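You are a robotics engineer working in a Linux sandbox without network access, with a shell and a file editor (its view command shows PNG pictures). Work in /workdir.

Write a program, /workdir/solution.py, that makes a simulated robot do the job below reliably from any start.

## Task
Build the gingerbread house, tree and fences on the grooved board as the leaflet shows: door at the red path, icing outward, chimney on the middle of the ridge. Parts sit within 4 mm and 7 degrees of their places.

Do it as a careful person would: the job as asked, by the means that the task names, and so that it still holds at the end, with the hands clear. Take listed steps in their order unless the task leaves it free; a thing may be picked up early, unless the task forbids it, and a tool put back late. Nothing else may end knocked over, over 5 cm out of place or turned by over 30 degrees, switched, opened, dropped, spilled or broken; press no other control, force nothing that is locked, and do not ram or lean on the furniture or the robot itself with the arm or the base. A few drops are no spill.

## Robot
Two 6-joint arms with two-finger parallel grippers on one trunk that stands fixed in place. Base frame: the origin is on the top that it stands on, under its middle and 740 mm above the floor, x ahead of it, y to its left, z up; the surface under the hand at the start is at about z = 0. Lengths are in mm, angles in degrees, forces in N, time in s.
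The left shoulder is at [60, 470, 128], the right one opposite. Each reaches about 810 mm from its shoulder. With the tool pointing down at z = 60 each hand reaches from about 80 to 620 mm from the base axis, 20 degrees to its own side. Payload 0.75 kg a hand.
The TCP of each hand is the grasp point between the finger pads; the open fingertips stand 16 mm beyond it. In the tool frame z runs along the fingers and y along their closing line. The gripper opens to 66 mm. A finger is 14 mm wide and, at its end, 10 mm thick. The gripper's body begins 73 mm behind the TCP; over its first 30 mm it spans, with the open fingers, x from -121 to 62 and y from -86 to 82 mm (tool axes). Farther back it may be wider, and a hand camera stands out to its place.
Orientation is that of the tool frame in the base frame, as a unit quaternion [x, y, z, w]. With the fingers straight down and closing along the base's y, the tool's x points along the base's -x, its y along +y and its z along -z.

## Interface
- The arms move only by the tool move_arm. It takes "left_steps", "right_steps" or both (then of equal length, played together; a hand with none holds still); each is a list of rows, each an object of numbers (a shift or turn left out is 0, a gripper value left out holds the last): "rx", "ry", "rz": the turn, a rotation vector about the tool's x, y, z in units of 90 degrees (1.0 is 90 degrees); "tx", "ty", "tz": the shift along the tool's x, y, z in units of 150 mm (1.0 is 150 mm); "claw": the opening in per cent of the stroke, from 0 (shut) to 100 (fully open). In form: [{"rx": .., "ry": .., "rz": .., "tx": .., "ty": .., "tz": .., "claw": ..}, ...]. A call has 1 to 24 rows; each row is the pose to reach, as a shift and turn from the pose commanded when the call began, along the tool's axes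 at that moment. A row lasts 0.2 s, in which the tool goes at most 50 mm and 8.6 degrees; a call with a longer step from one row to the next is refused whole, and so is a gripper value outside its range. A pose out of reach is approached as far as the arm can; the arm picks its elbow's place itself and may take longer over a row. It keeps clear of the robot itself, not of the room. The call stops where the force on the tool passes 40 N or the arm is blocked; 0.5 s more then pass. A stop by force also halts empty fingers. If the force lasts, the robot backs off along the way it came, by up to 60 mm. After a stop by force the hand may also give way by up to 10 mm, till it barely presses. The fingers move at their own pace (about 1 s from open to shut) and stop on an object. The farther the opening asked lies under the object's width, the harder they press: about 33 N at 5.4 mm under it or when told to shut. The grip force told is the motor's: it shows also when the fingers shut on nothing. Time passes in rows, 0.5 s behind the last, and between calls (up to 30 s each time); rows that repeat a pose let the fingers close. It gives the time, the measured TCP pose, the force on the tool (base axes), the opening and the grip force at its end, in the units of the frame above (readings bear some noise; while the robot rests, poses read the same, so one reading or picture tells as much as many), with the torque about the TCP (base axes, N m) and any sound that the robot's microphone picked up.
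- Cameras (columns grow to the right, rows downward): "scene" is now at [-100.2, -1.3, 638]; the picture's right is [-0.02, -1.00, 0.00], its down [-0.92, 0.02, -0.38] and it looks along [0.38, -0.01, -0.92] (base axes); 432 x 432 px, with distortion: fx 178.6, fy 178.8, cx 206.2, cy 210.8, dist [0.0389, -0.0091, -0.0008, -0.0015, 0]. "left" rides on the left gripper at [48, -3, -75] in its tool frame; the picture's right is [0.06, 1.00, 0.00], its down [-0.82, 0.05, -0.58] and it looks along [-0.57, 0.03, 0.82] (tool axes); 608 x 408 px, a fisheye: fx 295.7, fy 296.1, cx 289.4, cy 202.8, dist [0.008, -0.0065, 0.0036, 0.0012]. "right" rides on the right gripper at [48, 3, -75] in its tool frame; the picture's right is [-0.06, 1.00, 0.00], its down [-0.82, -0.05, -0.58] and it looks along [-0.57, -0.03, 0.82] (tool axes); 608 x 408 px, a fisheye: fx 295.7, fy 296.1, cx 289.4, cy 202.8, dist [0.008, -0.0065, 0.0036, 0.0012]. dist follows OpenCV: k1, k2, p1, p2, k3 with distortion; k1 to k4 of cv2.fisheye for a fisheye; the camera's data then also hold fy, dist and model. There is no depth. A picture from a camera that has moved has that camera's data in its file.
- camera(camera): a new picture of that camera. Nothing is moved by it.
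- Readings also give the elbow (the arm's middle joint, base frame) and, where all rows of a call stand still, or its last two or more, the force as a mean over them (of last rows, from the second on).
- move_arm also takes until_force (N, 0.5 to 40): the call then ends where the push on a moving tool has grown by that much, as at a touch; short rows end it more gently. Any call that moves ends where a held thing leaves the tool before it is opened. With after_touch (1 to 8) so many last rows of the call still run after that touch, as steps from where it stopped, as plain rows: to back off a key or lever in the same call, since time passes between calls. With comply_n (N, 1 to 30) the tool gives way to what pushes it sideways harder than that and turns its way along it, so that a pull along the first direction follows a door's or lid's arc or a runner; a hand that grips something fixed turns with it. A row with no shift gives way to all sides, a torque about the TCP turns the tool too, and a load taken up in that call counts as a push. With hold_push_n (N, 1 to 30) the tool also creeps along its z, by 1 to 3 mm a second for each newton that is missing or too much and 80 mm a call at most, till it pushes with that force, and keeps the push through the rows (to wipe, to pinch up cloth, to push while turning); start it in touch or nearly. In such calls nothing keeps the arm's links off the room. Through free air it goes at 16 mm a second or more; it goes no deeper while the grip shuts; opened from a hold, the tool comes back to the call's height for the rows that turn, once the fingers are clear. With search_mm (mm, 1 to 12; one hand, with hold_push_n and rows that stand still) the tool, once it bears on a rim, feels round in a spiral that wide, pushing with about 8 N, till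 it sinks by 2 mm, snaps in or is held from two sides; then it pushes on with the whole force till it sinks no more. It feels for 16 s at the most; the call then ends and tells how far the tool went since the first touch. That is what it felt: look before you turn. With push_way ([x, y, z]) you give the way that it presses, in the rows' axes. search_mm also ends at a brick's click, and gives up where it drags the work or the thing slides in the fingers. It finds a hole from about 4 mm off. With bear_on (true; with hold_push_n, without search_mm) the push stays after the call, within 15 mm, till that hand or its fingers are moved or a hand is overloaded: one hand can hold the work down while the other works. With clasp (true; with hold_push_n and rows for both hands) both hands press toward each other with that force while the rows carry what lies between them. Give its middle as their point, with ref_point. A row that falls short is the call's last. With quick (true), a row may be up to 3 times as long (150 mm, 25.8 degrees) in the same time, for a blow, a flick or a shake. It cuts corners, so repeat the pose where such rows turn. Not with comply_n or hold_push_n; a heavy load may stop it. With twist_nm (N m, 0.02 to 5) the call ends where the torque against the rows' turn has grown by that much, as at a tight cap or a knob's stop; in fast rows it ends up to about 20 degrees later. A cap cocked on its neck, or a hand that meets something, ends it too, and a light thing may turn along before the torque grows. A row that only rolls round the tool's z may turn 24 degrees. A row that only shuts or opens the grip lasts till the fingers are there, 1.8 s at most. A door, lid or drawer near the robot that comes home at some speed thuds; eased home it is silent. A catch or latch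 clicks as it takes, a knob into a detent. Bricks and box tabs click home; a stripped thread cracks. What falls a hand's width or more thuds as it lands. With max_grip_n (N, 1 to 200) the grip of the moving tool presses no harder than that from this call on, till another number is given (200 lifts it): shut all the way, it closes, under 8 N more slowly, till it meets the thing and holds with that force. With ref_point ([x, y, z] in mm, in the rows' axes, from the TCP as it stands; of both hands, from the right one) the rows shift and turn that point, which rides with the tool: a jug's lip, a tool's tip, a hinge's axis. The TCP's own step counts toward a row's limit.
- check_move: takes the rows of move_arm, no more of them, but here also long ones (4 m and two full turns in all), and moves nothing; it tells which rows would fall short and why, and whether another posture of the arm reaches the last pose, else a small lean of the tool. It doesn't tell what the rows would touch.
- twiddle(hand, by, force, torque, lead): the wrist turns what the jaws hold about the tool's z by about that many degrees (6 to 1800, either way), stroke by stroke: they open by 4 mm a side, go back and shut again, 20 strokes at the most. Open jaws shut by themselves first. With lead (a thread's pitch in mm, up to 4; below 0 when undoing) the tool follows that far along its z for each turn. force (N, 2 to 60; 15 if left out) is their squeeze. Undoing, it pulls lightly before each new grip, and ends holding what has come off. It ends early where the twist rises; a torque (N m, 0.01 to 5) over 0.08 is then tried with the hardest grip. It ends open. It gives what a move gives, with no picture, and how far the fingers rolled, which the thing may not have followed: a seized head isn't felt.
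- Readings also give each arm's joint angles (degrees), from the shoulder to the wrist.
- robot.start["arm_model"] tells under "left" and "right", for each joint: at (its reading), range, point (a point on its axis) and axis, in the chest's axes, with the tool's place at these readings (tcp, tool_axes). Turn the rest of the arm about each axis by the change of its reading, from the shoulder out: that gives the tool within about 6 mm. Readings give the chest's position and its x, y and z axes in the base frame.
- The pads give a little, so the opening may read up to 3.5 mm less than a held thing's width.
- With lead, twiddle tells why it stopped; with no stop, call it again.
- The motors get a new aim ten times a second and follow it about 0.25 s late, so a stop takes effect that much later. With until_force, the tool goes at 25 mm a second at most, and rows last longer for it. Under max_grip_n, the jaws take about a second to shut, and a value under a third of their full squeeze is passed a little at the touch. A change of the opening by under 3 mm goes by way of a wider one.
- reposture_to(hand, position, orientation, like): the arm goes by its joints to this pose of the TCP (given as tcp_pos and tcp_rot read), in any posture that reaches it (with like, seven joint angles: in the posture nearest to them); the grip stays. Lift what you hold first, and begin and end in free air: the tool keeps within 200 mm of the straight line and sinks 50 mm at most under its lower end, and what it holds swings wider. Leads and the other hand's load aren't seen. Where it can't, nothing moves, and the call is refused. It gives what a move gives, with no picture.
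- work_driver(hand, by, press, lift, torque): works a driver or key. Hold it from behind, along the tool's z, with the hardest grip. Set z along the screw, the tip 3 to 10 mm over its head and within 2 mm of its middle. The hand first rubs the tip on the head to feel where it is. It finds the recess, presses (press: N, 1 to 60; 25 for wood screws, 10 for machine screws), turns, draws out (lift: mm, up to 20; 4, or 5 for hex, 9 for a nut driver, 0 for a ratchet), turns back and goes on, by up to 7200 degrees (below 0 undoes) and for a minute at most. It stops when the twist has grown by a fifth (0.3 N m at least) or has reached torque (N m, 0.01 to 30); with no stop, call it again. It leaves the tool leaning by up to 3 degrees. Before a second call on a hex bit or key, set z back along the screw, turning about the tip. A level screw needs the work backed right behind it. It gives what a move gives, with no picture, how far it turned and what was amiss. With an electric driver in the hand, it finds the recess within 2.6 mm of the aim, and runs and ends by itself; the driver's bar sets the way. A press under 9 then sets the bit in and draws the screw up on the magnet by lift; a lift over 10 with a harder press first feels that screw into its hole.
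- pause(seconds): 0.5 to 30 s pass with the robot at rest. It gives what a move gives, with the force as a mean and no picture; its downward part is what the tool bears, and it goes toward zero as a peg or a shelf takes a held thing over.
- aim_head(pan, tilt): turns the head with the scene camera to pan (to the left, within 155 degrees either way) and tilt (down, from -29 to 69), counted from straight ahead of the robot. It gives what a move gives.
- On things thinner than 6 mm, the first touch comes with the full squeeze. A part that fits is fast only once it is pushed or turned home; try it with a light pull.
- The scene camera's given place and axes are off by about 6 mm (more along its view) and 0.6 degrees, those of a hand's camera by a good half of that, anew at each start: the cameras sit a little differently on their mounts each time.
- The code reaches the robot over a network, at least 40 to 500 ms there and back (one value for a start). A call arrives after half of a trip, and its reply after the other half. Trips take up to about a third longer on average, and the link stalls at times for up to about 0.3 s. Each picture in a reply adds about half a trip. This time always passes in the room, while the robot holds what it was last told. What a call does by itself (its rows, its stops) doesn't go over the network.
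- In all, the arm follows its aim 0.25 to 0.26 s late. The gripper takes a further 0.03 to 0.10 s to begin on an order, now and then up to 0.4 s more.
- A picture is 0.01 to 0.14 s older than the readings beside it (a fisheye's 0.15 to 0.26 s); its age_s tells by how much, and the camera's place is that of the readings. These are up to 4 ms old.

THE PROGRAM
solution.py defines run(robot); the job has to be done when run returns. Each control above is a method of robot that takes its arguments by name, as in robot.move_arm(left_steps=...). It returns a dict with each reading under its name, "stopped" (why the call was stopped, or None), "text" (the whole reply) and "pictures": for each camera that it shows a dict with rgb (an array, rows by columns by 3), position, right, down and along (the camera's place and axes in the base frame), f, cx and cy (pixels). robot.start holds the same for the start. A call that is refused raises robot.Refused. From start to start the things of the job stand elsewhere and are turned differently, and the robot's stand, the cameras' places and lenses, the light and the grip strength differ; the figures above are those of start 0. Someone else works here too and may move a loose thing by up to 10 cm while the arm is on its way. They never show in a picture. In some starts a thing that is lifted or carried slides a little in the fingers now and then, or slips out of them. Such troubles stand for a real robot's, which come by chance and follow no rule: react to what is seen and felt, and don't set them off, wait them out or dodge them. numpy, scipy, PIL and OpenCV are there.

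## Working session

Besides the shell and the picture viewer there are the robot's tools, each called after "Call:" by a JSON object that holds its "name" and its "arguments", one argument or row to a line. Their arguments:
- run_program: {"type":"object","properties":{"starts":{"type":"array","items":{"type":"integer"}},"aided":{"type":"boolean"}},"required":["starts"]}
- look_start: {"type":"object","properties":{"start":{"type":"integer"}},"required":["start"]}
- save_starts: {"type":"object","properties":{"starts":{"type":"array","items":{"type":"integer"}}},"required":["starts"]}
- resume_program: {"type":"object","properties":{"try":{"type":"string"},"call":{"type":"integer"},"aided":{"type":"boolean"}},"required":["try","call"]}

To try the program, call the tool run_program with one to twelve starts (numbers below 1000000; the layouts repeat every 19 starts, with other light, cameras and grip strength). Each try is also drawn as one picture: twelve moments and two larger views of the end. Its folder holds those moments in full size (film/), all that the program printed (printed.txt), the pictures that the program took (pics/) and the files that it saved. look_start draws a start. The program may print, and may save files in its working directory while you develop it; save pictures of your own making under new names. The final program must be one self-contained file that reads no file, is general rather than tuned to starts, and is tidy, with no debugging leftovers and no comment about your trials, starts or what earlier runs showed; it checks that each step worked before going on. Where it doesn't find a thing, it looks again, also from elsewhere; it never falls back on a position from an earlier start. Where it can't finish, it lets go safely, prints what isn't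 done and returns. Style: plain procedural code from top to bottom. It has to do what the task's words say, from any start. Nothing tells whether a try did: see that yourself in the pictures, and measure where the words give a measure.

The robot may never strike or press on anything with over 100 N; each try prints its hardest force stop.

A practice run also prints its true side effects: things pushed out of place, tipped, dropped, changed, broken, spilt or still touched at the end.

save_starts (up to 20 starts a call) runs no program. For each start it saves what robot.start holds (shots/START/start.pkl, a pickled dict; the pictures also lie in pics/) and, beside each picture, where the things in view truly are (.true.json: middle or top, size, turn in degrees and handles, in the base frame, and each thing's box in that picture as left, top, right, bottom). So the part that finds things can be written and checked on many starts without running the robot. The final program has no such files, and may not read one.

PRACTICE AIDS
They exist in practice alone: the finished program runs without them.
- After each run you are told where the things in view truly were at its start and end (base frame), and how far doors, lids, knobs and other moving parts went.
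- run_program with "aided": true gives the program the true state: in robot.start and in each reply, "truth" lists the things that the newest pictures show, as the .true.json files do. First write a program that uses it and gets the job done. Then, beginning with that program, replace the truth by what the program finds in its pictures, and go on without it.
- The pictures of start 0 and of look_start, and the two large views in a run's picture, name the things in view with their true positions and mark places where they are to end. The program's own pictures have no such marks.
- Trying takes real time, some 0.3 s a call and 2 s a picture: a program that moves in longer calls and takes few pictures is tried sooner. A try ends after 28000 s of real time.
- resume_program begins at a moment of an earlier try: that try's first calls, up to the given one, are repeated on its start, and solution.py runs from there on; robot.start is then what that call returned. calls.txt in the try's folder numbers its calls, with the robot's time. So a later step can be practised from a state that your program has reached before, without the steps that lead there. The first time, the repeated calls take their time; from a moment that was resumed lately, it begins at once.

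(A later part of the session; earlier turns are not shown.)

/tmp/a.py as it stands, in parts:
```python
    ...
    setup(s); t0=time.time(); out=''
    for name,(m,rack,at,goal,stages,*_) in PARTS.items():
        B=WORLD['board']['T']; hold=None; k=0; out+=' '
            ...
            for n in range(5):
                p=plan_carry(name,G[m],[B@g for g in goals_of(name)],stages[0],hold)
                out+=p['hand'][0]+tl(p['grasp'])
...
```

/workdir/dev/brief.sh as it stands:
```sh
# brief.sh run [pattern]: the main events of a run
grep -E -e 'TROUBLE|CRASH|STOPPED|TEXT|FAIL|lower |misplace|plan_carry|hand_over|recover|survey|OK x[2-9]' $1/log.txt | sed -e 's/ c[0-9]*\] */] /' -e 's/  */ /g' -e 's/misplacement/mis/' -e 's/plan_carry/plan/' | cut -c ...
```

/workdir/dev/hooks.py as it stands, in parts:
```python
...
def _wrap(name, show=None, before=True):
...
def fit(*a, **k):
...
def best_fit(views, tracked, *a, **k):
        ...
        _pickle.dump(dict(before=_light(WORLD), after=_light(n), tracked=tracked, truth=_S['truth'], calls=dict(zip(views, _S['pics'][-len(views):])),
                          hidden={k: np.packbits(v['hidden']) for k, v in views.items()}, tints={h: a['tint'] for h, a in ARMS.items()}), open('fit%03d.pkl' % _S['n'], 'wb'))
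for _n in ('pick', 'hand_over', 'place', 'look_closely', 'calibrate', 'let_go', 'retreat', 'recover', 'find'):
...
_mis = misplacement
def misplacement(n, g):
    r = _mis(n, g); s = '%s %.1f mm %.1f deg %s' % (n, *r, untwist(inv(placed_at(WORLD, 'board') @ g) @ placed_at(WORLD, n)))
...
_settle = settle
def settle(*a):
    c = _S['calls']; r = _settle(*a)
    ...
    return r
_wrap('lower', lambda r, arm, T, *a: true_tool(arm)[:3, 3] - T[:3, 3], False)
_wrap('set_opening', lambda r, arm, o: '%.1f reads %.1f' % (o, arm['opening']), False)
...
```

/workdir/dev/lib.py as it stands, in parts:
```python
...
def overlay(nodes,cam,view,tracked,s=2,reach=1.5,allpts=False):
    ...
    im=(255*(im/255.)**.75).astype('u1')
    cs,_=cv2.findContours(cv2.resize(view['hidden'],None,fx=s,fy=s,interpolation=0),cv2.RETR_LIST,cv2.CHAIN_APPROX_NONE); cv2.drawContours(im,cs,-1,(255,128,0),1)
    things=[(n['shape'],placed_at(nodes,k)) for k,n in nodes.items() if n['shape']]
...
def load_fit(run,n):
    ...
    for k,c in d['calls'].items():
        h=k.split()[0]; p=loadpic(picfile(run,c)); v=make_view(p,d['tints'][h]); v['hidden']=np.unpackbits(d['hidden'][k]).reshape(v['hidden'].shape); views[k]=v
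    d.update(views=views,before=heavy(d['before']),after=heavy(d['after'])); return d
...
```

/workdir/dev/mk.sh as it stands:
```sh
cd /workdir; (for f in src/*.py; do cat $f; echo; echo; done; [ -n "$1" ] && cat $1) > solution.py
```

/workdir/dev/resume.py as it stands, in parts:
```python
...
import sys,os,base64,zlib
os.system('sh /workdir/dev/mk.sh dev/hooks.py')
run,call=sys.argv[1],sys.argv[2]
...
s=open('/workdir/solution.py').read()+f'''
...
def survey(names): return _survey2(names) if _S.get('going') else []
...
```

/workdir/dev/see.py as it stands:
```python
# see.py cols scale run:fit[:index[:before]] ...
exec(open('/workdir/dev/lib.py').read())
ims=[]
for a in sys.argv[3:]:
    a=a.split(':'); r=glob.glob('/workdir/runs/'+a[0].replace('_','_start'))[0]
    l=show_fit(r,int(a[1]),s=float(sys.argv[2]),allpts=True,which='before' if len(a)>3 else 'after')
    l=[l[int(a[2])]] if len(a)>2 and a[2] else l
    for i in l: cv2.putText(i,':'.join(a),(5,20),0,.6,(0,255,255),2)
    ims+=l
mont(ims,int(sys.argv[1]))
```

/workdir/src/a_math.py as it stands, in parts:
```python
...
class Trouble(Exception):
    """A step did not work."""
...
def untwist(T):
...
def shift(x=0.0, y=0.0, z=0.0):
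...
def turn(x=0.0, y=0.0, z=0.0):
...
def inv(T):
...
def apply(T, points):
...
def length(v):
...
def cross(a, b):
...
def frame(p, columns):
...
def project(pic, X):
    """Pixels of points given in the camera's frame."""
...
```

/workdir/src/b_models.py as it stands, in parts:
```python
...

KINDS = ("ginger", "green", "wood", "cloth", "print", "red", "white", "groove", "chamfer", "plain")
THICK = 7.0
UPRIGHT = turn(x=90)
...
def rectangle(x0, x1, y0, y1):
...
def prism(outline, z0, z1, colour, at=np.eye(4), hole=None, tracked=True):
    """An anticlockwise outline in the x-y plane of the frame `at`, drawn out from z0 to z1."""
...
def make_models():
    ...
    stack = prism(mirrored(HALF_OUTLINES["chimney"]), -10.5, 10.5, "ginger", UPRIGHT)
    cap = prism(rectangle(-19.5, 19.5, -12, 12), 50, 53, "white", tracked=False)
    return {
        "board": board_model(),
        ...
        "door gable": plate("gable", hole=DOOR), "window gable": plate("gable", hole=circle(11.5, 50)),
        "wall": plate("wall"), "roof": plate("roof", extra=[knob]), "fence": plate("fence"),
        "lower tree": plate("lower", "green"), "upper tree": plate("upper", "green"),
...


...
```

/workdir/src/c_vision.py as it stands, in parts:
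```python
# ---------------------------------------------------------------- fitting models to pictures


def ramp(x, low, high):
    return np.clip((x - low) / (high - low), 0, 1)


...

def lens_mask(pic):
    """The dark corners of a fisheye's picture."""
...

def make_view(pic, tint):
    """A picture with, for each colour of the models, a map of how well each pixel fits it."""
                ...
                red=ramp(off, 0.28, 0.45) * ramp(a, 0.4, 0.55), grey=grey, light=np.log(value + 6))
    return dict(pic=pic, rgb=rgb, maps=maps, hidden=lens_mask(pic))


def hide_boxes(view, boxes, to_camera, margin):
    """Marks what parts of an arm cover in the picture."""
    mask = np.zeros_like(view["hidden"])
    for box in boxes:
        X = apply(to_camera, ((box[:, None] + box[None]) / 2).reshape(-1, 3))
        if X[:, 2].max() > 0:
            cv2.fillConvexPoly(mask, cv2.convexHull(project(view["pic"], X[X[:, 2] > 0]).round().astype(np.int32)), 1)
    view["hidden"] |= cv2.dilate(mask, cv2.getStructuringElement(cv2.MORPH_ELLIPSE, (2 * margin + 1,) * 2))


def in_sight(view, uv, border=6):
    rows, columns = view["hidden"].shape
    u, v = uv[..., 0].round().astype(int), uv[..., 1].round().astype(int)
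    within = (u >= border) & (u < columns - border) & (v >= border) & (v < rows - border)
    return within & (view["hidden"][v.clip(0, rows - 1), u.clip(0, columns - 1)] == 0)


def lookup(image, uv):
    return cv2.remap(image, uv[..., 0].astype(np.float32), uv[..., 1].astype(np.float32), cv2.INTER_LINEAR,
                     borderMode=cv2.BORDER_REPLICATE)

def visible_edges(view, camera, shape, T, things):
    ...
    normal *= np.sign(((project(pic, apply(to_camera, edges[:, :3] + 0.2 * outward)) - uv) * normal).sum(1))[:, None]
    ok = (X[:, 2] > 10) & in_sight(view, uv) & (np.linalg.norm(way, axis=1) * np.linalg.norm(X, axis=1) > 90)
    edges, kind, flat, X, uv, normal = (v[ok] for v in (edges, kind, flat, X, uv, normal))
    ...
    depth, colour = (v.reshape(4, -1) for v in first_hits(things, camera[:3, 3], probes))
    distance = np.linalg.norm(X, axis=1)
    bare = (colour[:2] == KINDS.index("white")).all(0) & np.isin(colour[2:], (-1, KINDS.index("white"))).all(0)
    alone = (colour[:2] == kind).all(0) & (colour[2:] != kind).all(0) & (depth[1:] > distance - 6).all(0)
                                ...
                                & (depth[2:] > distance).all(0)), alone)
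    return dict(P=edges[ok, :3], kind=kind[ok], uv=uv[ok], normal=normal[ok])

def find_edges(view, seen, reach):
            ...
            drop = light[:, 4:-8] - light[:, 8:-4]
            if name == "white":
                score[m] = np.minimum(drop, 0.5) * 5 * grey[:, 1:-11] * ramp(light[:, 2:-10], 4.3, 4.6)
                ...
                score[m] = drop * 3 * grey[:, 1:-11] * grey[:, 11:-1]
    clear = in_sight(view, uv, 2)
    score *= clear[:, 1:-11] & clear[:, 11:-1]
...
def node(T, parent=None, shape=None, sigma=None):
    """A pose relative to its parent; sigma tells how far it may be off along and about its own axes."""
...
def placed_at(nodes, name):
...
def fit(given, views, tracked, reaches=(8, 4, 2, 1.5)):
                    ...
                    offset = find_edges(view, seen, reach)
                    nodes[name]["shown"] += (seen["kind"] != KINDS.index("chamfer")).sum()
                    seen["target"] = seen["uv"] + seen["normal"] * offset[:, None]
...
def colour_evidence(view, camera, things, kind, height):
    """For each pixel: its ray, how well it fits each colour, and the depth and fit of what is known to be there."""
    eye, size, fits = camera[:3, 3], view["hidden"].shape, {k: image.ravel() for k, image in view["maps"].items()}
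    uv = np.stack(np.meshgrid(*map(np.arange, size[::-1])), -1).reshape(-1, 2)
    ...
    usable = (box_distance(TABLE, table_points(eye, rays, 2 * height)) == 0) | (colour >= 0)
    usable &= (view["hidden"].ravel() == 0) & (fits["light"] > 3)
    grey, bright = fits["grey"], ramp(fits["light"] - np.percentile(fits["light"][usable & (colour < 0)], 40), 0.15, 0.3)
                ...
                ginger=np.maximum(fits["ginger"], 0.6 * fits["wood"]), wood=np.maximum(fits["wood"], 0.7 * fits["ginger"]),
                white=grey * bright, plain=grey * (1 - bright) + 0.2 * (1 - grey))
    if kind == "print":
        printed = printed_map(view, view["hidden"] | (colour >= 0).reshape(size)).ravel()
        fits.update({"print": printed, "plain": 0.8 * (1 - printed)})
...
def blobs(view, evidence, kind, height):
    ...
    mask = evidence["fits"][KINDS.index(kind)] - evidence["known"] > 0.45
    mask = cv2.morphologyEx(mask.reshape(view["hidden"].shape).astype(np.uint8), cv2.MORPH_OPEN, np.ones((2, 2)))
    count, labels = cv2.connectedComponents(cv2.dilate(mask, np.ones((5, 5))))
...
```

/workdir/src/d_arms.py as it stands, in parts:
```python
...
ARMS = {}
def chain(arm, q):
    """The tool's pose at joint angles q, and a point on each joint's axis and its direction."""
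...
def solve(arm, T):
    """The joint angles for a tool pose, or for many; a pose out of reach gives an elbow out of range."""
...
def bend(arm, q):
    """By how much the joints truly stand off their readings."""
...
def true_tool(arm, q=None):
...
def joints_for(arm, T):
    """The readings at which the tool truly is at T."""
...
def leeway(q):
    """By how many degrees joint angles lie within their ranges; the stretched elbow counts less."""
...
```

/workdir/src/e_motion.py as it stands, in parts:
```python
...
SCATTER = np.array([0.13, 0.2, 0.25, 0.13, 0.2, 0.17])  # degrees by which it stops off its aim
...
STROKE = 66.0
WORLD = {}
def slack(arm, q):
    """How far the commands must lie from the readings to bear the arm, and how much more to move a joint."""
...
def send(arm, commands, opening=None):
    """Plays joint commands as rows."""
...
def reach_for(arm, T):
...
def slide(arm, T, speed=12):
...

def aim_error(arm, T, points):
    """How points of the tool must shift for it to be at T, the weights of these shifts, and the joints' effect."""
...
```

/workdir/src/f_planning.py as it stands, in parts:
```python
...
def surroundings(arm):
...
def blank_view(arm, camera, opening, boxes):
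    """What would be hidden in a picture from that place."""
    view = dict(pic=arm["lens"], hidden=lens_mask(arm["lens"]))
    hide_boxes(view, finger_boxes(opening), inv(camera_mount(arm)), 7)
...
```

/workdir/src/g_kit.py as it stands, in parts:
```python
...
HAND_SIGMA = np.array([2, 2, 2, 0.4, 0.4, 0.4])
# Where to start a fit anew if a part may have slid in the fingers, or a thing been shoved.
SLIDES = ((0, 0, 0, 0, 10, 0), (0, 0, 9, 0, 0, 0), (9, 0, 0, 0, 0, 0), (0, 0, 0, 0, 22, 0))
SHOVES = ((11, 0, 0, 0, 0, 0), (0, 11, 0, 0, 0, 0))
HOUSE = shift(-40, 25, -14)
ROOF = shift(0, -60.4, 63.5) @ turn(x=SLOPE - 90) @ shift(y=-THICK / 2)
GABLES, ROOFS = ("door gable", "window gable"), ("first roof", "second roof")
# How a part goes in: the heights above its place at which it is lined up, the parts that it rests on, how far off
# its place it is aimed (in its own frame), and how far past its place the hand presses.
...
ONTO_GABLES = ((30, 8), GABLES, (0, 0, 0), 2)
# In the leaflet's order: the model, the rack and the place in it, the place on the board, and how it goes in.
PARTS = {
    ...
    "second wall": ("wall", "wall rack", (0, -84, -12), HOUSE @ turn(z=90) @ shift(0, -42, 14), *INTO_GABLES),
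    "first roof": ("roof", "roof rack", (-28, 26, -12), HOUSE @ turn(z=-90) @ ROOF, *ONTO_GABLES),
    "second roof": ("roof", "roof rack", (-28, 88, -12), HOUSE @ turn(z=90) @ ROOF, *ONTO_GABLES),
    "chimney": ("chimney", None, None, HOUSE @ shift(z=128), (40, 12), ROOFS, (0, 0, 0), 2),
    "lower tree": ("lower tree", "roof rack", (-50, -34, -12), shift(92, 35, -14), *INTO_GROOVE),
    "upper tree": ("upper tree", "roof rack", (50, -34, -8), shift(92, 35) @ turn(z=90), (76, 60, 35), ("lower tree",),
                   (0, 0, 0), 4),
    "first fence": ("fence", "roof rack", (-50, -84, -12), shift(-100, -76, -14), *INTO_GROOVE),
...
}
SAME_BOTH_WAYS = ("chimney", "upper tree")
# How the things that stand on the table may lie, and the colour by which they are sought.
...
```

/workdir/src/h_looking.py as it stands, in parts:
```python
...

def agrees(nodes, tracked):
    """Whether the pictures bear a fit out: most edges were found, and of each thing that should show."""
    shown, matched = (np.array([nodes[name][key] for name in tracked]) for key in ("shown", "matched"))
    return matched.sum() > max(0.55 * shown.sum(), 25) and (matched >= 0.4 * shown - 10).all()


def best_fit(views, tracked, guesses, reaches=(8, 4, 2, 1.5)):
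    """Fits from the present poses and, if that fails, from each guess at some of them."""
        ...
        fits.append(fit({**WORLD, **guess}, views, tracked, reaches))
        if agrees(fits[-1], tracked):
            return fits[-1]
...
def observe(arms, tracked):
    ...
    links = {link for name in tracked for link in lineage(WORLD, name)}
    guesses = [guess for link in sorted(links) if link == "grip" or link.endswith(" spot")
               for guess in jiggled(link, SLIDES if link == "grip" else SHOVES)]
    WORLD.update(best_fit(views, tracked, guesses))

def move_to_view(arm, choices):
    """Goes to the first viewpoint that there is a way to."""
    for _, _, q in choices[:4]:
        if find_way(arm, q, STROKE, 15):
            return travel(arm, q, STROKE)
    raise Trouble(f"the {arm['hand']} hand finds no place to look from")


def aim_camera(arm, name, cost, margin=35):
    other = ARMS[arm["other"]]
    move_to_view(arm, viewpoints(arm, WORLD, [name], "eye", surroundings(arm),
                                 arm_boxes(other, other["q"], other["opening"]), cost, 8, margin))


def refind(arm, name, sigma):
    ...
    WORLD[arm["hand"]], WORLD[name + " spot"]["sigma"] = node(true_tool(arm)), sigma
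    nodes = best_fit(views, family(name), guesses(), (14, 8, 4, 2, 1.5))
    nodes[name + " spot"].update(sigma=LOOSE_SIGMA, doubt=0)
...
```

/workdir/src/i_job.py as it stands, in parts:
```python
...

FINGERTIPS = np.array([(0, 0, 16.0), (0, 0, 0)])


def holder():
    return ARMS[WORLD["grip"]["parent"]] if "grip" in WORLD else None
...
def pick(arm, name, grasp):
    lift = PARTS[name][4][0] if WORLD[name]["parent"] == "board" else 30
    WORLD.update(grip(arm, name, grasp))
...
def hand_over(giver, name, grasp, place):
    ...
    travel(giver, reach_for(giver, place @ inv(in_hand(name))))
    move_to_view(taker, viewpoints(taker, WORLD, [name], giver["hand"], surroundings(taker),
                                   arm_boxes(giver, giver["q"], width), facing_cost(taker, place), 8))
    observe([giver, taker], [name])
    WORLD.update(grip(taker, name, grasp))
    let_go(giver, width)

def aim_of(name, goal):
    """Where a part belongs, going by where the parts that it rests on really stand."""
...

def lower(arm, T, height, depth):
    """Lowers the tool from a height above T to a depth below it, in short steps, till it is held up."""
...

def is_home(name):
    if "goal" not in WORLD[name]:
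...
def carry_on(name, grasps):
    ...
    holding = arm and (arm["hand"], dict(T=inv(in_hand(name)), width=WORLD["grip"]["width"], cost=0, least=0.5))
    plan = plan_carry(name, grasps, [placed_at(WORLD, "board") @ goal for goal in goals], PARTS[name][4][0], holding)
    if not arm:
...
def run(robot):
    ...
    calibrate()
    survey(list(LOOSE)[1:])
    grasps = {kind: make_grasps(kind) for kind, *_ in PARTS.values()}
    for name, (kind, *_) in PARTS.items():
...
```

View /tmp/m.png

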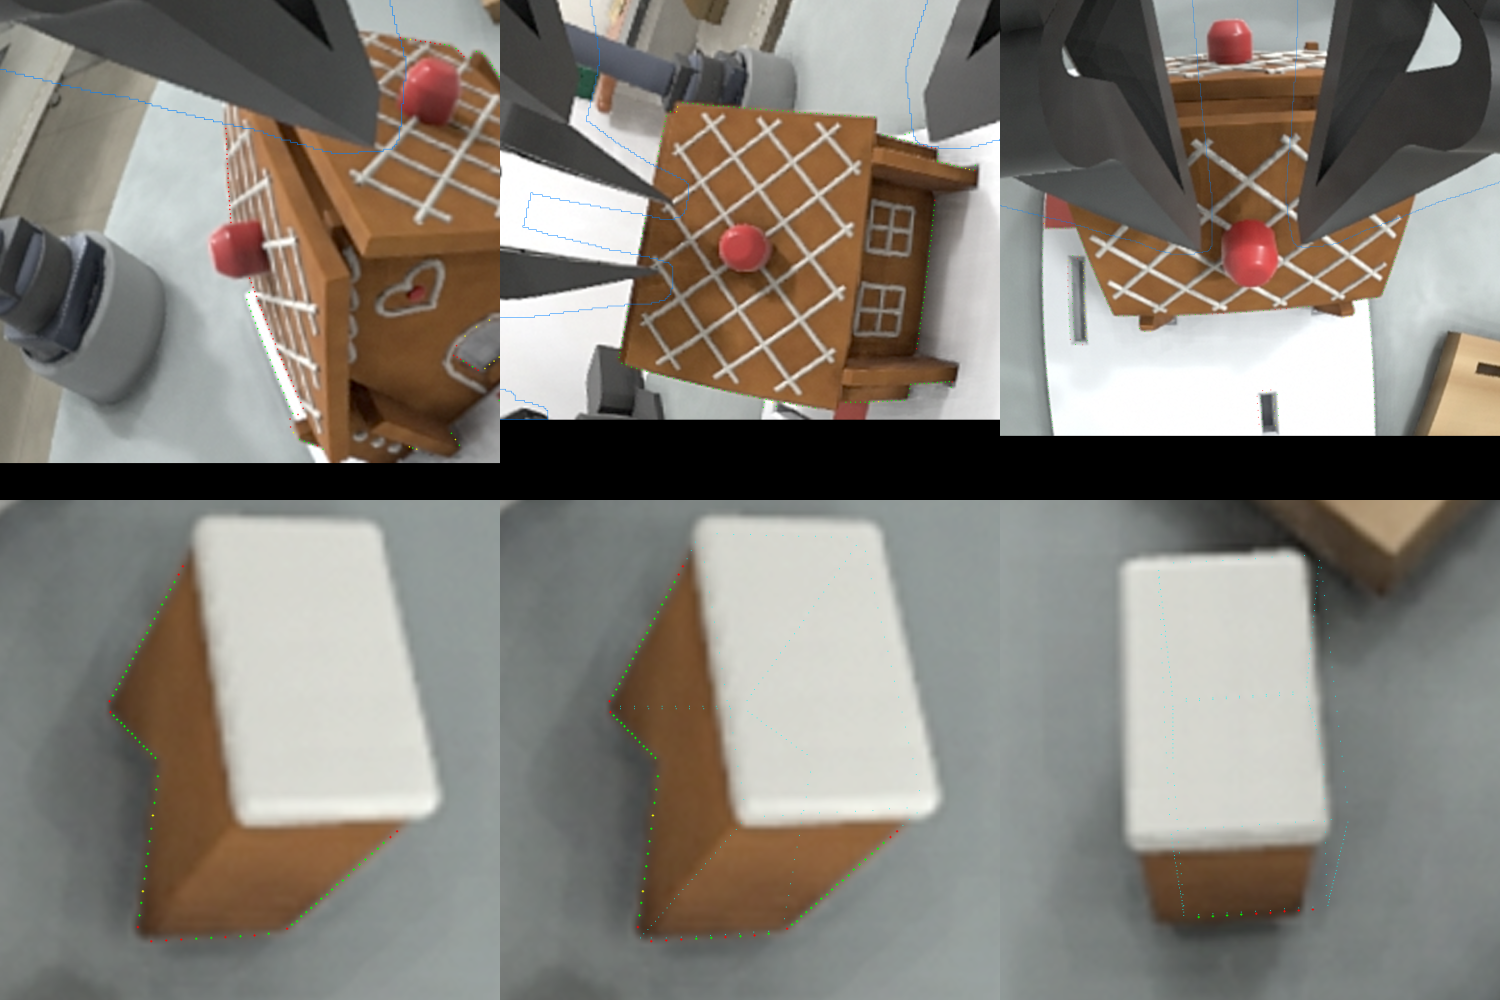

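```bash
cd /workdir && cat > dev/ed.py <<'E'
def rep(p,*pairs):
    p='/workdir/'+p; s=open(p).read()
    for a,b in zip(pairs[::2],pairs[1::2]):
        assert s.count(a)==1,(p,s.count(a),a[:70]); s=s.replace(a,b)
    open(p,'w').write(s)
def cut(p,a,b,new):
    p='/workdir/'+p; s=open(p).read(); i=s.index(a); j=s.index(b,i+1) if b else len(s)
    open(p,'w').write(s[:i]+new+s[j:])
E
python3 - <<'E'
import sys; sys.path.insert(0,'dev')
from ed import *
rep('src/b_models.py','"print", "red",','"print", "icing", "red",',
'''    cap = prism(rectangle(-19.5, 19.5, -12, 12), 50, 53, "white", tracked=False)
''','''    lattice = prism(rectangle(-56, 56, 7, 84), THICK / 2, THICK / 2 + 2, "ginger", UPRIGHT, tracked=False)
    cap = prism(rectangle(-19.3, 19.3, -11.8, 11.8), 50.2, 52.8, "icing")
''','extra=[knob]','extra=[knob, lattice]')
cut('src/c_vision.py','def lens_mask','def make_view','''def lens_range(pic):
    """How far each pixel sees: nowhere in the dark corners of a fisheye's picture."""
    v, u = np.ogrid[:len(pic["rgb"]), :len(pic["rgb"][0])]
    dark = (np.hypot(u - pic["cx"], v - pic["cy"]) > 1.1 * pic["f"]) & (pic["model"] == "fisheye")
    return np.where(dark, 0, FAR).astype(np.float32)


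''')
cut('src/c_vision.py','def hide_boxes','def lookup','''def hide_boxes(view, boxes, to_camera, margin):
    """Cuts the pixels' range short where parts of an arm stand in the way."""
    cover = np.full_like(view["range"], FAR)
    clouds = [apply(to_camera, ((box[:, None] + box[None]) / 2).reshape(-1, 3)) for box in boxes]
    for X in sorted(clouds, key=lambda X: -length(X).min()):
        if X[:, 2].max() > 0:
            outline = cv2.convexHull(project(view["pic"], X[X[:, 2] > 0]).round().astype(np.int32))
            cv2.fillConvexPoly(cover, outline, max(length(X).min() - 6, 0))
    brush = cv2.getStructuringElement(cv2.MORPH_ELLIPSE, (2 * margin + 1,) * 2)
    view["range"] = np.minimum(view["range"], cv2.erode(cover, brush))


def in_sight(view, uv, distance, border=6):
    rows, columns = view["range"].shape
    u, v = uv[..., 0].round().astype(int), uv[..., 1].round().astype(int)
    within = (u >= border) & (u < columns - border) & (v >= border) & (v < rows - border)
    return within & (view["range"][v.clip(0, rows - 1), u.clip(0, columns - 1)] > distance)


''')
rep('src/c_vision.py','fitting models to pictures\n\n','''fitting models to pictures

FAR = 1e4
FAINT = (KINDS.index("chamfer"), KINDS.index("icing"))  # edges that need not show

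''','hidden=lens_mask(pic))','range=lens_range(pic))',
'in_sight(view, uv) & (np.linalg.norm(way, axis=1) * np.linalg.norm(X, axis=1) > 90)','in_sight(view, uv, length(X)) & (length(way) * length(X) > 90)',
'    distance = np.linalg.norm(X, axis=1)\n','    distance = length(X)\n',
'uv=uv[ok], normal=normal[ok])','uv=uv[ok], normal=normal[ok], distance=distance[ok])',
'if name == "white":','if name in ("white", "icing"):',
'in_sight(view, uv, 2)','in_sight(view, uv, seen["distance"][:, None], 2)',
'(seen["kind"] != KINDS.index("chamfer")).sum()','(~np.isin(seen["kind"], FAINT)).sum()',
'view["hidden"].shape, {k','view["range"].shape, {k',
'(view["hidden"].ravel() == 0)','(view["range"].ravel() == FAR)',
'white=grey * bright,','white=grey * bright, icing=grey * bright,',
'view["hidden"] | (colour >= 0).reshape(size))','((view["range"] < FAR) | (colour >= 0).reshape(size)).astype(np.uint8))',
'mask.reshape(view["hidden"].shape)','mask.reshape(view["range"].shape)')
rep('src/f_planning.py','hidden=lens_mask(arm["lens"])','range=lens_range(arm["lens"])')
cut('src/e_motion.py','def aim_error','def settle','''def shoulder_step(arm, q, point, drop):
    """The turn of the shoulder alone that lowers a point of the tool by so much."""
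    T, pivots, axes = chain(arm, q)
    return np.eye(6)[1] * drop / -np.radians(cross(axes[1], apply(T, point) - pivots[1])[2])


def step_joints(arm, step):
    """Turns some joints a little, and leaves the others held by their friction."""
    if leeway(arm["q"] + step) < -1:
        raise Trouble(f"a pose is out of the {arm['hand']} arm's reach")
    (sag, friction), way = slack(arm, arm["q"]), np.sign(step)
    strain = arm["command"] - arm["q"] - sag
    pull = np.where(way == 0, strain.clip(-0.7 * friction, 0.7 * friction),
                    way * (way * strain).clip(friction, friction + 0.5))
    send(arm, [arm["q"] + sag + pull + step * u for u in (0.3, 0.75, 1)])


def aim_error(arm, T, points):
    """How points of the tool must shift for it to be at T, and how the joints shift them; both are weighted.

    An error along the arc on which the shoulder lowers the tool counts less.
    """
    now, pivots, axes = chain(arm, arm["q"] + bend(arm, arm["q"]))
    points = np.vstack([points, (0, 0, -100), (0, 50, -100)])
    at, shares = apply(now, points), np.r_[np.ones(len(points) - 2), 0.15, 0.15][:, None]
    arc = cross(axes[1], at[0] - pivots[1])
    weights = np.array([(1, 0, 0), (0, 1, 0), (*(-arc[:2] / arc[2]).clip(-0.5, 0.5), 0.45)])
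    J = np.radians(cross(axes[:, None], at[None] - pivots[:, None])) @ weights * shares
    return ((apply(T, points) - at) @ weights * shares).ravel(), J.reshape(6, -1).T


def nudge(arm, T, points):
    """A small step toward a tool pose, by those joints alone that bring the points nearer than they scatter."""
    error, J = aim_error(arm, T, points)
    choices = []
    for used in itertools.product((0, 1), repeat=6):
        A = J * used
        step = np.linalg.solve(A.T @ A + 0.5 * np.eye(6), A.T @ error)
        choices.append((((error - A @ step) ** 2).sum() + 0.5 * (step ** 2).sum() + ((A * SCATTER) ** 2).sum() / 2, step))
    step_joints(arm, min(choices[1:], key=lambda choice: choice[0])[1])


def rock(arm):
    """Pushes the tool to and fro by the waist and then the wrist, which frees a part that binds."""
    base = arm["command"]
    send(arm, [base + np.eye(6)[joint] * angle * share for joint, angle in ((0, 1.0), (4, 0.9))
               for share in (1, 1, -1, -1, 0)] + [base])


''')
cut('src/g_kit.py','# How a part goes in','# In the leaflet','''# How a part goes in: the height over its place at which it is clear of all, the heights at which slots begin to
# mesh, the parts that it meshes with, and how far toward its back it is aimed.
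INTO_GROOVE = (34, (14,), (), 0)
INTO_GABLES = (96, (71, 41.5, 27.7), GABLES, 0.6)
INTO_TREE = (78, (56.2, 29), ("lower tree",), 0)
LAID_ON = (36, (0,), (), 0)
''')
rep('src/g_kit.py','turn(z=-90) @ ROOF, *ONTO_GABLES','turn(z=-90) @ ROOF, *LAID_ON','turn(z=90) @ ROOF, *ONTO_GABLES','turn(z=90) @ ROOF, *LAID_ON',
'(40, 12), ROOFS, (0, 0, 0), 2)','*LAID_ON)','''(76, 60, 35), ("lower tree",),
                   (0, 0, 0), 4)''','*INTO_TREE)','GABLES, ROOFS = ("door gable", "window gable"), ("first roof", "second roof")','GABLES = ("door gable", "window gable")')
rep('src/h_looking.py','def agrees(nodes, tracked):','def agrees(nodes, tracked, least=25):',
'matched.sum() > max(0.55 * shown.sum(), 25)','matched.sum() >= max(0.55 * shown.sum(), least)',
'guesses, reaches=(8, 4, 2, 1.5)):','guesses, reaches, least):',
'if agrees(fits[-1], tracked):','if agrees(fits[-1], tracked, 25 if guess else least):',
'best_fit(views, tracked, guesses))','best_fit(views, tracked, guesses, (8, 4, 2, 1.5), 0))',
'(14, 8, 4, 2, 1.5))','(14, 8, 4, 2, 1.5), 25)',
'in choices[:4]:','in choices[:8]:')
cut('src/i_job.py','def aim_of','def misplacement','''def aim_of(name, goal, height):
    """Where a part belongs, going by where the parts that it meshes with really stand at that height."""
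    T, point = placed_at(WORLD, "board") @ goal, (0, 0, height)
    drifts = [apply(placed_at(WORLD, other) @ inv(WORLD[other]["goal"]) @ goal, point) - apply(T, point)
              for other in PARTS[name][6]]
    return shift(*np.mean(drifts or [np.zeros(3)], 0)) @ T


def watch_place(arm, name, goal):
    """Brings the other hand's camera to where it sees the part go in; gives the arms that can look."""
    other, (clear, entries), width = ARMS[arm["other"]], PARTS[name][4:6], WORLD["grip"]["width"]
    tools = [shift(z=height) @ aim_of(name, goal, 0) @ inv(in_hand(name)) for height in (0, entries[-1] + 8, clear)]
    postures = [joints_for(arm, T) for T in tools + [tools[0] @ shift(z=-DRAW_BACK)]]
    points = np.vstack([apply(T @ in_hand(name), WORLD[name]["shape"]["points"]) for T in tools])
    cloud = np.vstack([surroundings(other), np.insert(points, 3, 0, 1), *(arm_cloud(arm, q, width) for q in postures)])
    nodes, boxes = {**WORLD, arm["hand"]: node(tools[1])}, arm_boxes(arm, postures[1], width)
    for margin in (35, 22):
        if move_to_view(other, viewpoints(other, nodes, [name, *family("board")], "board", cloud, boxes,
                                          facing_cost(other, aim_of(name, goal, 0)), 14, margin)):
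            return [arm, other]
    go_to_rest(other)
    return [arm]


''')
cut('src/i_job.py','def lower','def is_home','''def foot(name):
    """Two points on a held part's lower edge, in the tool's frame."""
    (x0, _, z0), (x1, _, _) = WORLD[name]["shape"]["box"]
    return apply(in_hand(name), [(0.8 * x0, 0, z0), (0.8 * x1, 0, z0)])


def sink(arm, name, T, level, rocks, by_shoulder):
    """Lowers the tool in short steps to a level over T, rocking it where it binds; tells whether it got there."""
    def height():
        return true_tool(arm)[2, 3] - T[2, 3]

    while height() > level + 1.2 and rocks >= 0:
        start = height()
        drop = min(7, start - level + 2)
        if by_shoulder:
            step_joints(arm, shoulder_step(arm, arm["q"], foot(name).mean(0), drop))
        else:
            slide(arm, shift(z=start - drop) @ T, 4)
        if start - height() < 0.4 * drop:
            rocks -= 1
            if rocks >= 0:
                rock(arm)
    return height() < level + 1.2


def enter(arms, name, goal, entry, offset):
    """Lines a part up just over a height and takes it past there by the shoulder alone, which goes truest."""
    arm = arms[0]

    def tool():
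        return shift(z=entry) @ aim_of(name, goal, entry) @ shift(offset[0], offset[1] + PARTS[name][7]) @ inv(in_hand(name))

    def over():
        q = reach_for(arm, tool())
        return true_tool(arm, q + shoulder_step(arm, q, foot(name).mean(0), -5.5 if entry else -8))

    for _ in range(3):
        before = over()
        settle(arm, before, foot(name), 1.5)
        observe(arms, [name, *family("board")])
        if length(apply(over(), foot(name)) - apply(before, foot(name))).max() < 2.5:
            break
    settle(arm, over(), foot(name), 0.8)
    return sink(arm, name, tool(), -5.5 if entry else 0, 2 if entry else 0, True) or not entry


def insert(arms, name, goal):
    """Brings a part from over its place down into it; tells whether it is seen to be home."""
    arm, (clear, entries) = arms[0], PARTS[name][4:6]

    def tool(height):
        return shift(z=height) @ aim_of(name, goal, entries[-1]) @ inv(in_hand(name))

    settle(arm, tool(clear), foot(name), 2.5)
    if all(any(enter(arms, name, goal, entry, offset) for offset in OFFSETS) for entry in entries):
        if entries[-1]:
            sink(arm, name, tool(0), 0, 3, False)
        observe(arms, [name, *family("board")])
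        distance, angle = misplacement(name, goal)
        if distance < 2.8 and angle < 4:
            return True
    slide(arm, shift(z=tool(clear)[2, 3] - true_tool(arm)[2, 3]) @ true_tool(arm), 8)
    observe(arms, [name, *family("board")])
    return False


def place(arm, name, goal):
    """Takes a held part over its place, puts it in and lets go."""
    tracked = [name, *family("board")]

    def tool():
        return shift(z=PARTS[name][4]) @ aim_of(name, goal, 0) @ inv(in_hand(name))

    travel(arm, stand_off(arm, tool(), arm["opening"]))
    arms = watch_place(arm, name, goal)
    observe(arms, tracked)
    travel(arm, reach_for(arm, tool()))
    observe(arms, tracked)
    if not any(insert(arms, name, goal) for _ in range(3)):
        raise Trouble(f"the {name} does not go into its place")
    T, width = inv(placed_at(WORLD, "board")) @ placed_at(WORLD, name), WORLD.pop("grip")["width"]
    WORLD[name] = node(T, "board", WORLD[name]["shape"], SETTLING_SIGMA)
    let_go(arm, width)
    observe(arms[::-1], tracked)
    seat(name, "board", WORLD[name]["T"])
    WORLD[name]["goal"] = goal


''')
rep('src/i_job.py','PARTS[name][4][0] if WORLD','PARTS[name][4] if WORLD','PARTS[name][4][0], holding','PARTS[name][4], holding',
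'(0, 0, 0)])\n\n','(0, 0, 0)])\nOFFSETS = ((0, 0), (0, 0), (0.9, 0.7), (-0.9, -0.7))  # where a part is tried, along and across its slot\n\n',
'''    move_to_view(taker, viewpoints(taker, WORLD, [name], giver["hand"], surroundings(taker),
                                   arm_boxes(giver, giver["q"], width), facing_cost(taker, place), 8))
    observe([giver, taker], [name])
''','''    if move_to_view(taker, viewpoints(taker, WORLD, [name], giver["hand"], surroundings(taker),
                                      arm_boxes(giver, giver["q"], width), facing_cost(taker, place), 8)):
        observe([giver, taker], [name])
''',
'''    survey(list(LOOSE)[1:])
''','''    survey(RACKS)
    for rack in RACKS:
        look_closely(rack)
    for arm in ARMS.values():
        go_to_rest(arm)
    survey(("heap", "leaflet", "chimney"))
''')
rep('src/g_kit.py','SAME_BOTH_WAYS = ','RACKS = ("roof rack", "wall rack")\nSAME_BOTH_WAYS = ')
rep('src/h_looking.py','there is a way to."""','there is a way to; tells whether there was one."""','''            return travel(arm, q, STROKE)
    raise Trouble(f"the {arm['hand']} hand finds no place to look from")
''','''            travel(arm, q, STROKE)
            return True
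    return False
''','''    move_to_view(arm, viewpoints(arm, WORLD, [name], "eye", surroundings(arm),
                                 arm_boxes(other, other["q"], other["opening"]), cost, 8, margin))
''','''    if not move_to_view(arm, viewpoints(arm, WORLD, [name], "eye", surroundings(arm),
                                        arm_boxes(other, other["q"], other["opening"]), cost, 8, margin)):
        raise Trouble(f"the {arm['hand']} hand finds no place to look at the {name} from")
''')
rep('dev/hooks.py',"hidden={k: np.packbits(v['hidden']) for k, v in views.items()}","ranges={k: cv2.imencode('.png', v['range'].astype('u2'))[1] for k, v in views.items()}",
"_wrap('lower', lambda r, arm, T, *a: true_tool(arm)[:3, 3] - T[:3, 3], False)",
"""_rock = rock
def rock(arm): _S['rocks'] = _S.get('rocks', 0) + 1; _rock(arm)
_wrap('sink', lambda r, arm, n, T, *a: '%s %s rocks %d' % (r, untwist(inv(T @ in_hand(n)) @ true_tool(arm) @ in_hand(n)), _S.pop('rocks', 0)), False)
_wrap('watch_place', lambda r, *a: len(r), False)""")
rep('dev/lib.py',"cv2.resize(view['hidden'],None","cv2.resize((view['range']<FAR).astype('u1'),None","v['hidden']=np.unpackbits(d['hidden'][k]).reshape(v['hidden'].shape)",
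"v['range']=cv2.imdecode(d['ranges'][k],-1).astype('f4') if 'ranges' in d else (FAR*(1-np.unpackbits(d['hidden'][k]).reshape(v['range'].shape))).astype('f4')")
rep('dev/brief.sh','lower |','sink |')
E
grep -n hidden src/*.py; sed -i 's/(m,rack,at,goal,stages,\*_)/(m,rack,at,goal,clear,*_)/; s/stages\[0\]/clear/' /tmp/a.py
cat > /tmp/t.py <<'E'
exec(open('/workdir/dev/lib.py').read())
r='runs/013_start2'
for n in (78,79,80):
    d=load_fit(r,n); N=fit(d['before'],d['views'],d['tracked']); print(n,[(k,N[k]['matched'],N[k]['shown']) for k in d['tracked']],agrees(N,d['tracked']),untwist(inv(placed_at(d['before'],d['tracked'][0]))@placed_at(N,d['tracked'][0])))
E
python3 /tmp/t.py
```

```text
src/f_planning.py:161:    """What would be hidden in a picture from that place."""
78 [('chimney', np.int64(121), np.int64(77))] True [-5.14 -2.88 -2.29 -0.46  0.15 -5.85]
79 [('chimney', np.int64(56), np.int64(9))] True [-1.61  3.49 -1.55 -0.05 -0.   -0.69]
80 [('board', np.int64(127), np.int64(142)), ('door gable', np.int64(39), np.int64(64)), ('window gable', np.int64(17), np.int64(19)), ('first wall', np.int64(5), np.int64(5)), ('second wall', np.int64(12), np.int64(13)), ('first roof', np.int64(1), np.int64(1)), ('second roof', np.int64(12), np.int64(24))] True [-1.93 -1.33  0.04  0.37  0.25  0.44]
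```

```bash
cd /workdir && python3 - <<'E'
import sys; sys.path.insert(0,'dev')
from ed import *
rep('src/h_looking.py','''    guesses = [guess for link in sorted(links) if link == "grip" or link.endswith(" spot")
               for guess in jiggled(link, SLIDES if link == "grip" else SHOVES)]
''','''    steps = {first["other"]: STRAYS, "grip": SLIDES, **{thing + " spot": SHOVES for thing in LOOSE}}
    guesses = [guess for link in steps if link in links for guess in jiggled(link, steps[link])]
''')
rep('src/g_kit.py','in the fingers, or a thing been shoved.','in the fingers, a thing been shoved or a hand strayed.','HOUSE = shift','STRAYS = ((0, 4, 0, 0, 0, 0), (0, 8, 0, 0, 0, 0))\nHOUSE = shift')
rep('src/i_job.py','observe([giver, taker], [name])','observe([taker, giver], [name])')
E
sh dev/mk.sh dev/hooks.py; python3 -c "import solution"
```

```text
(no output)
```

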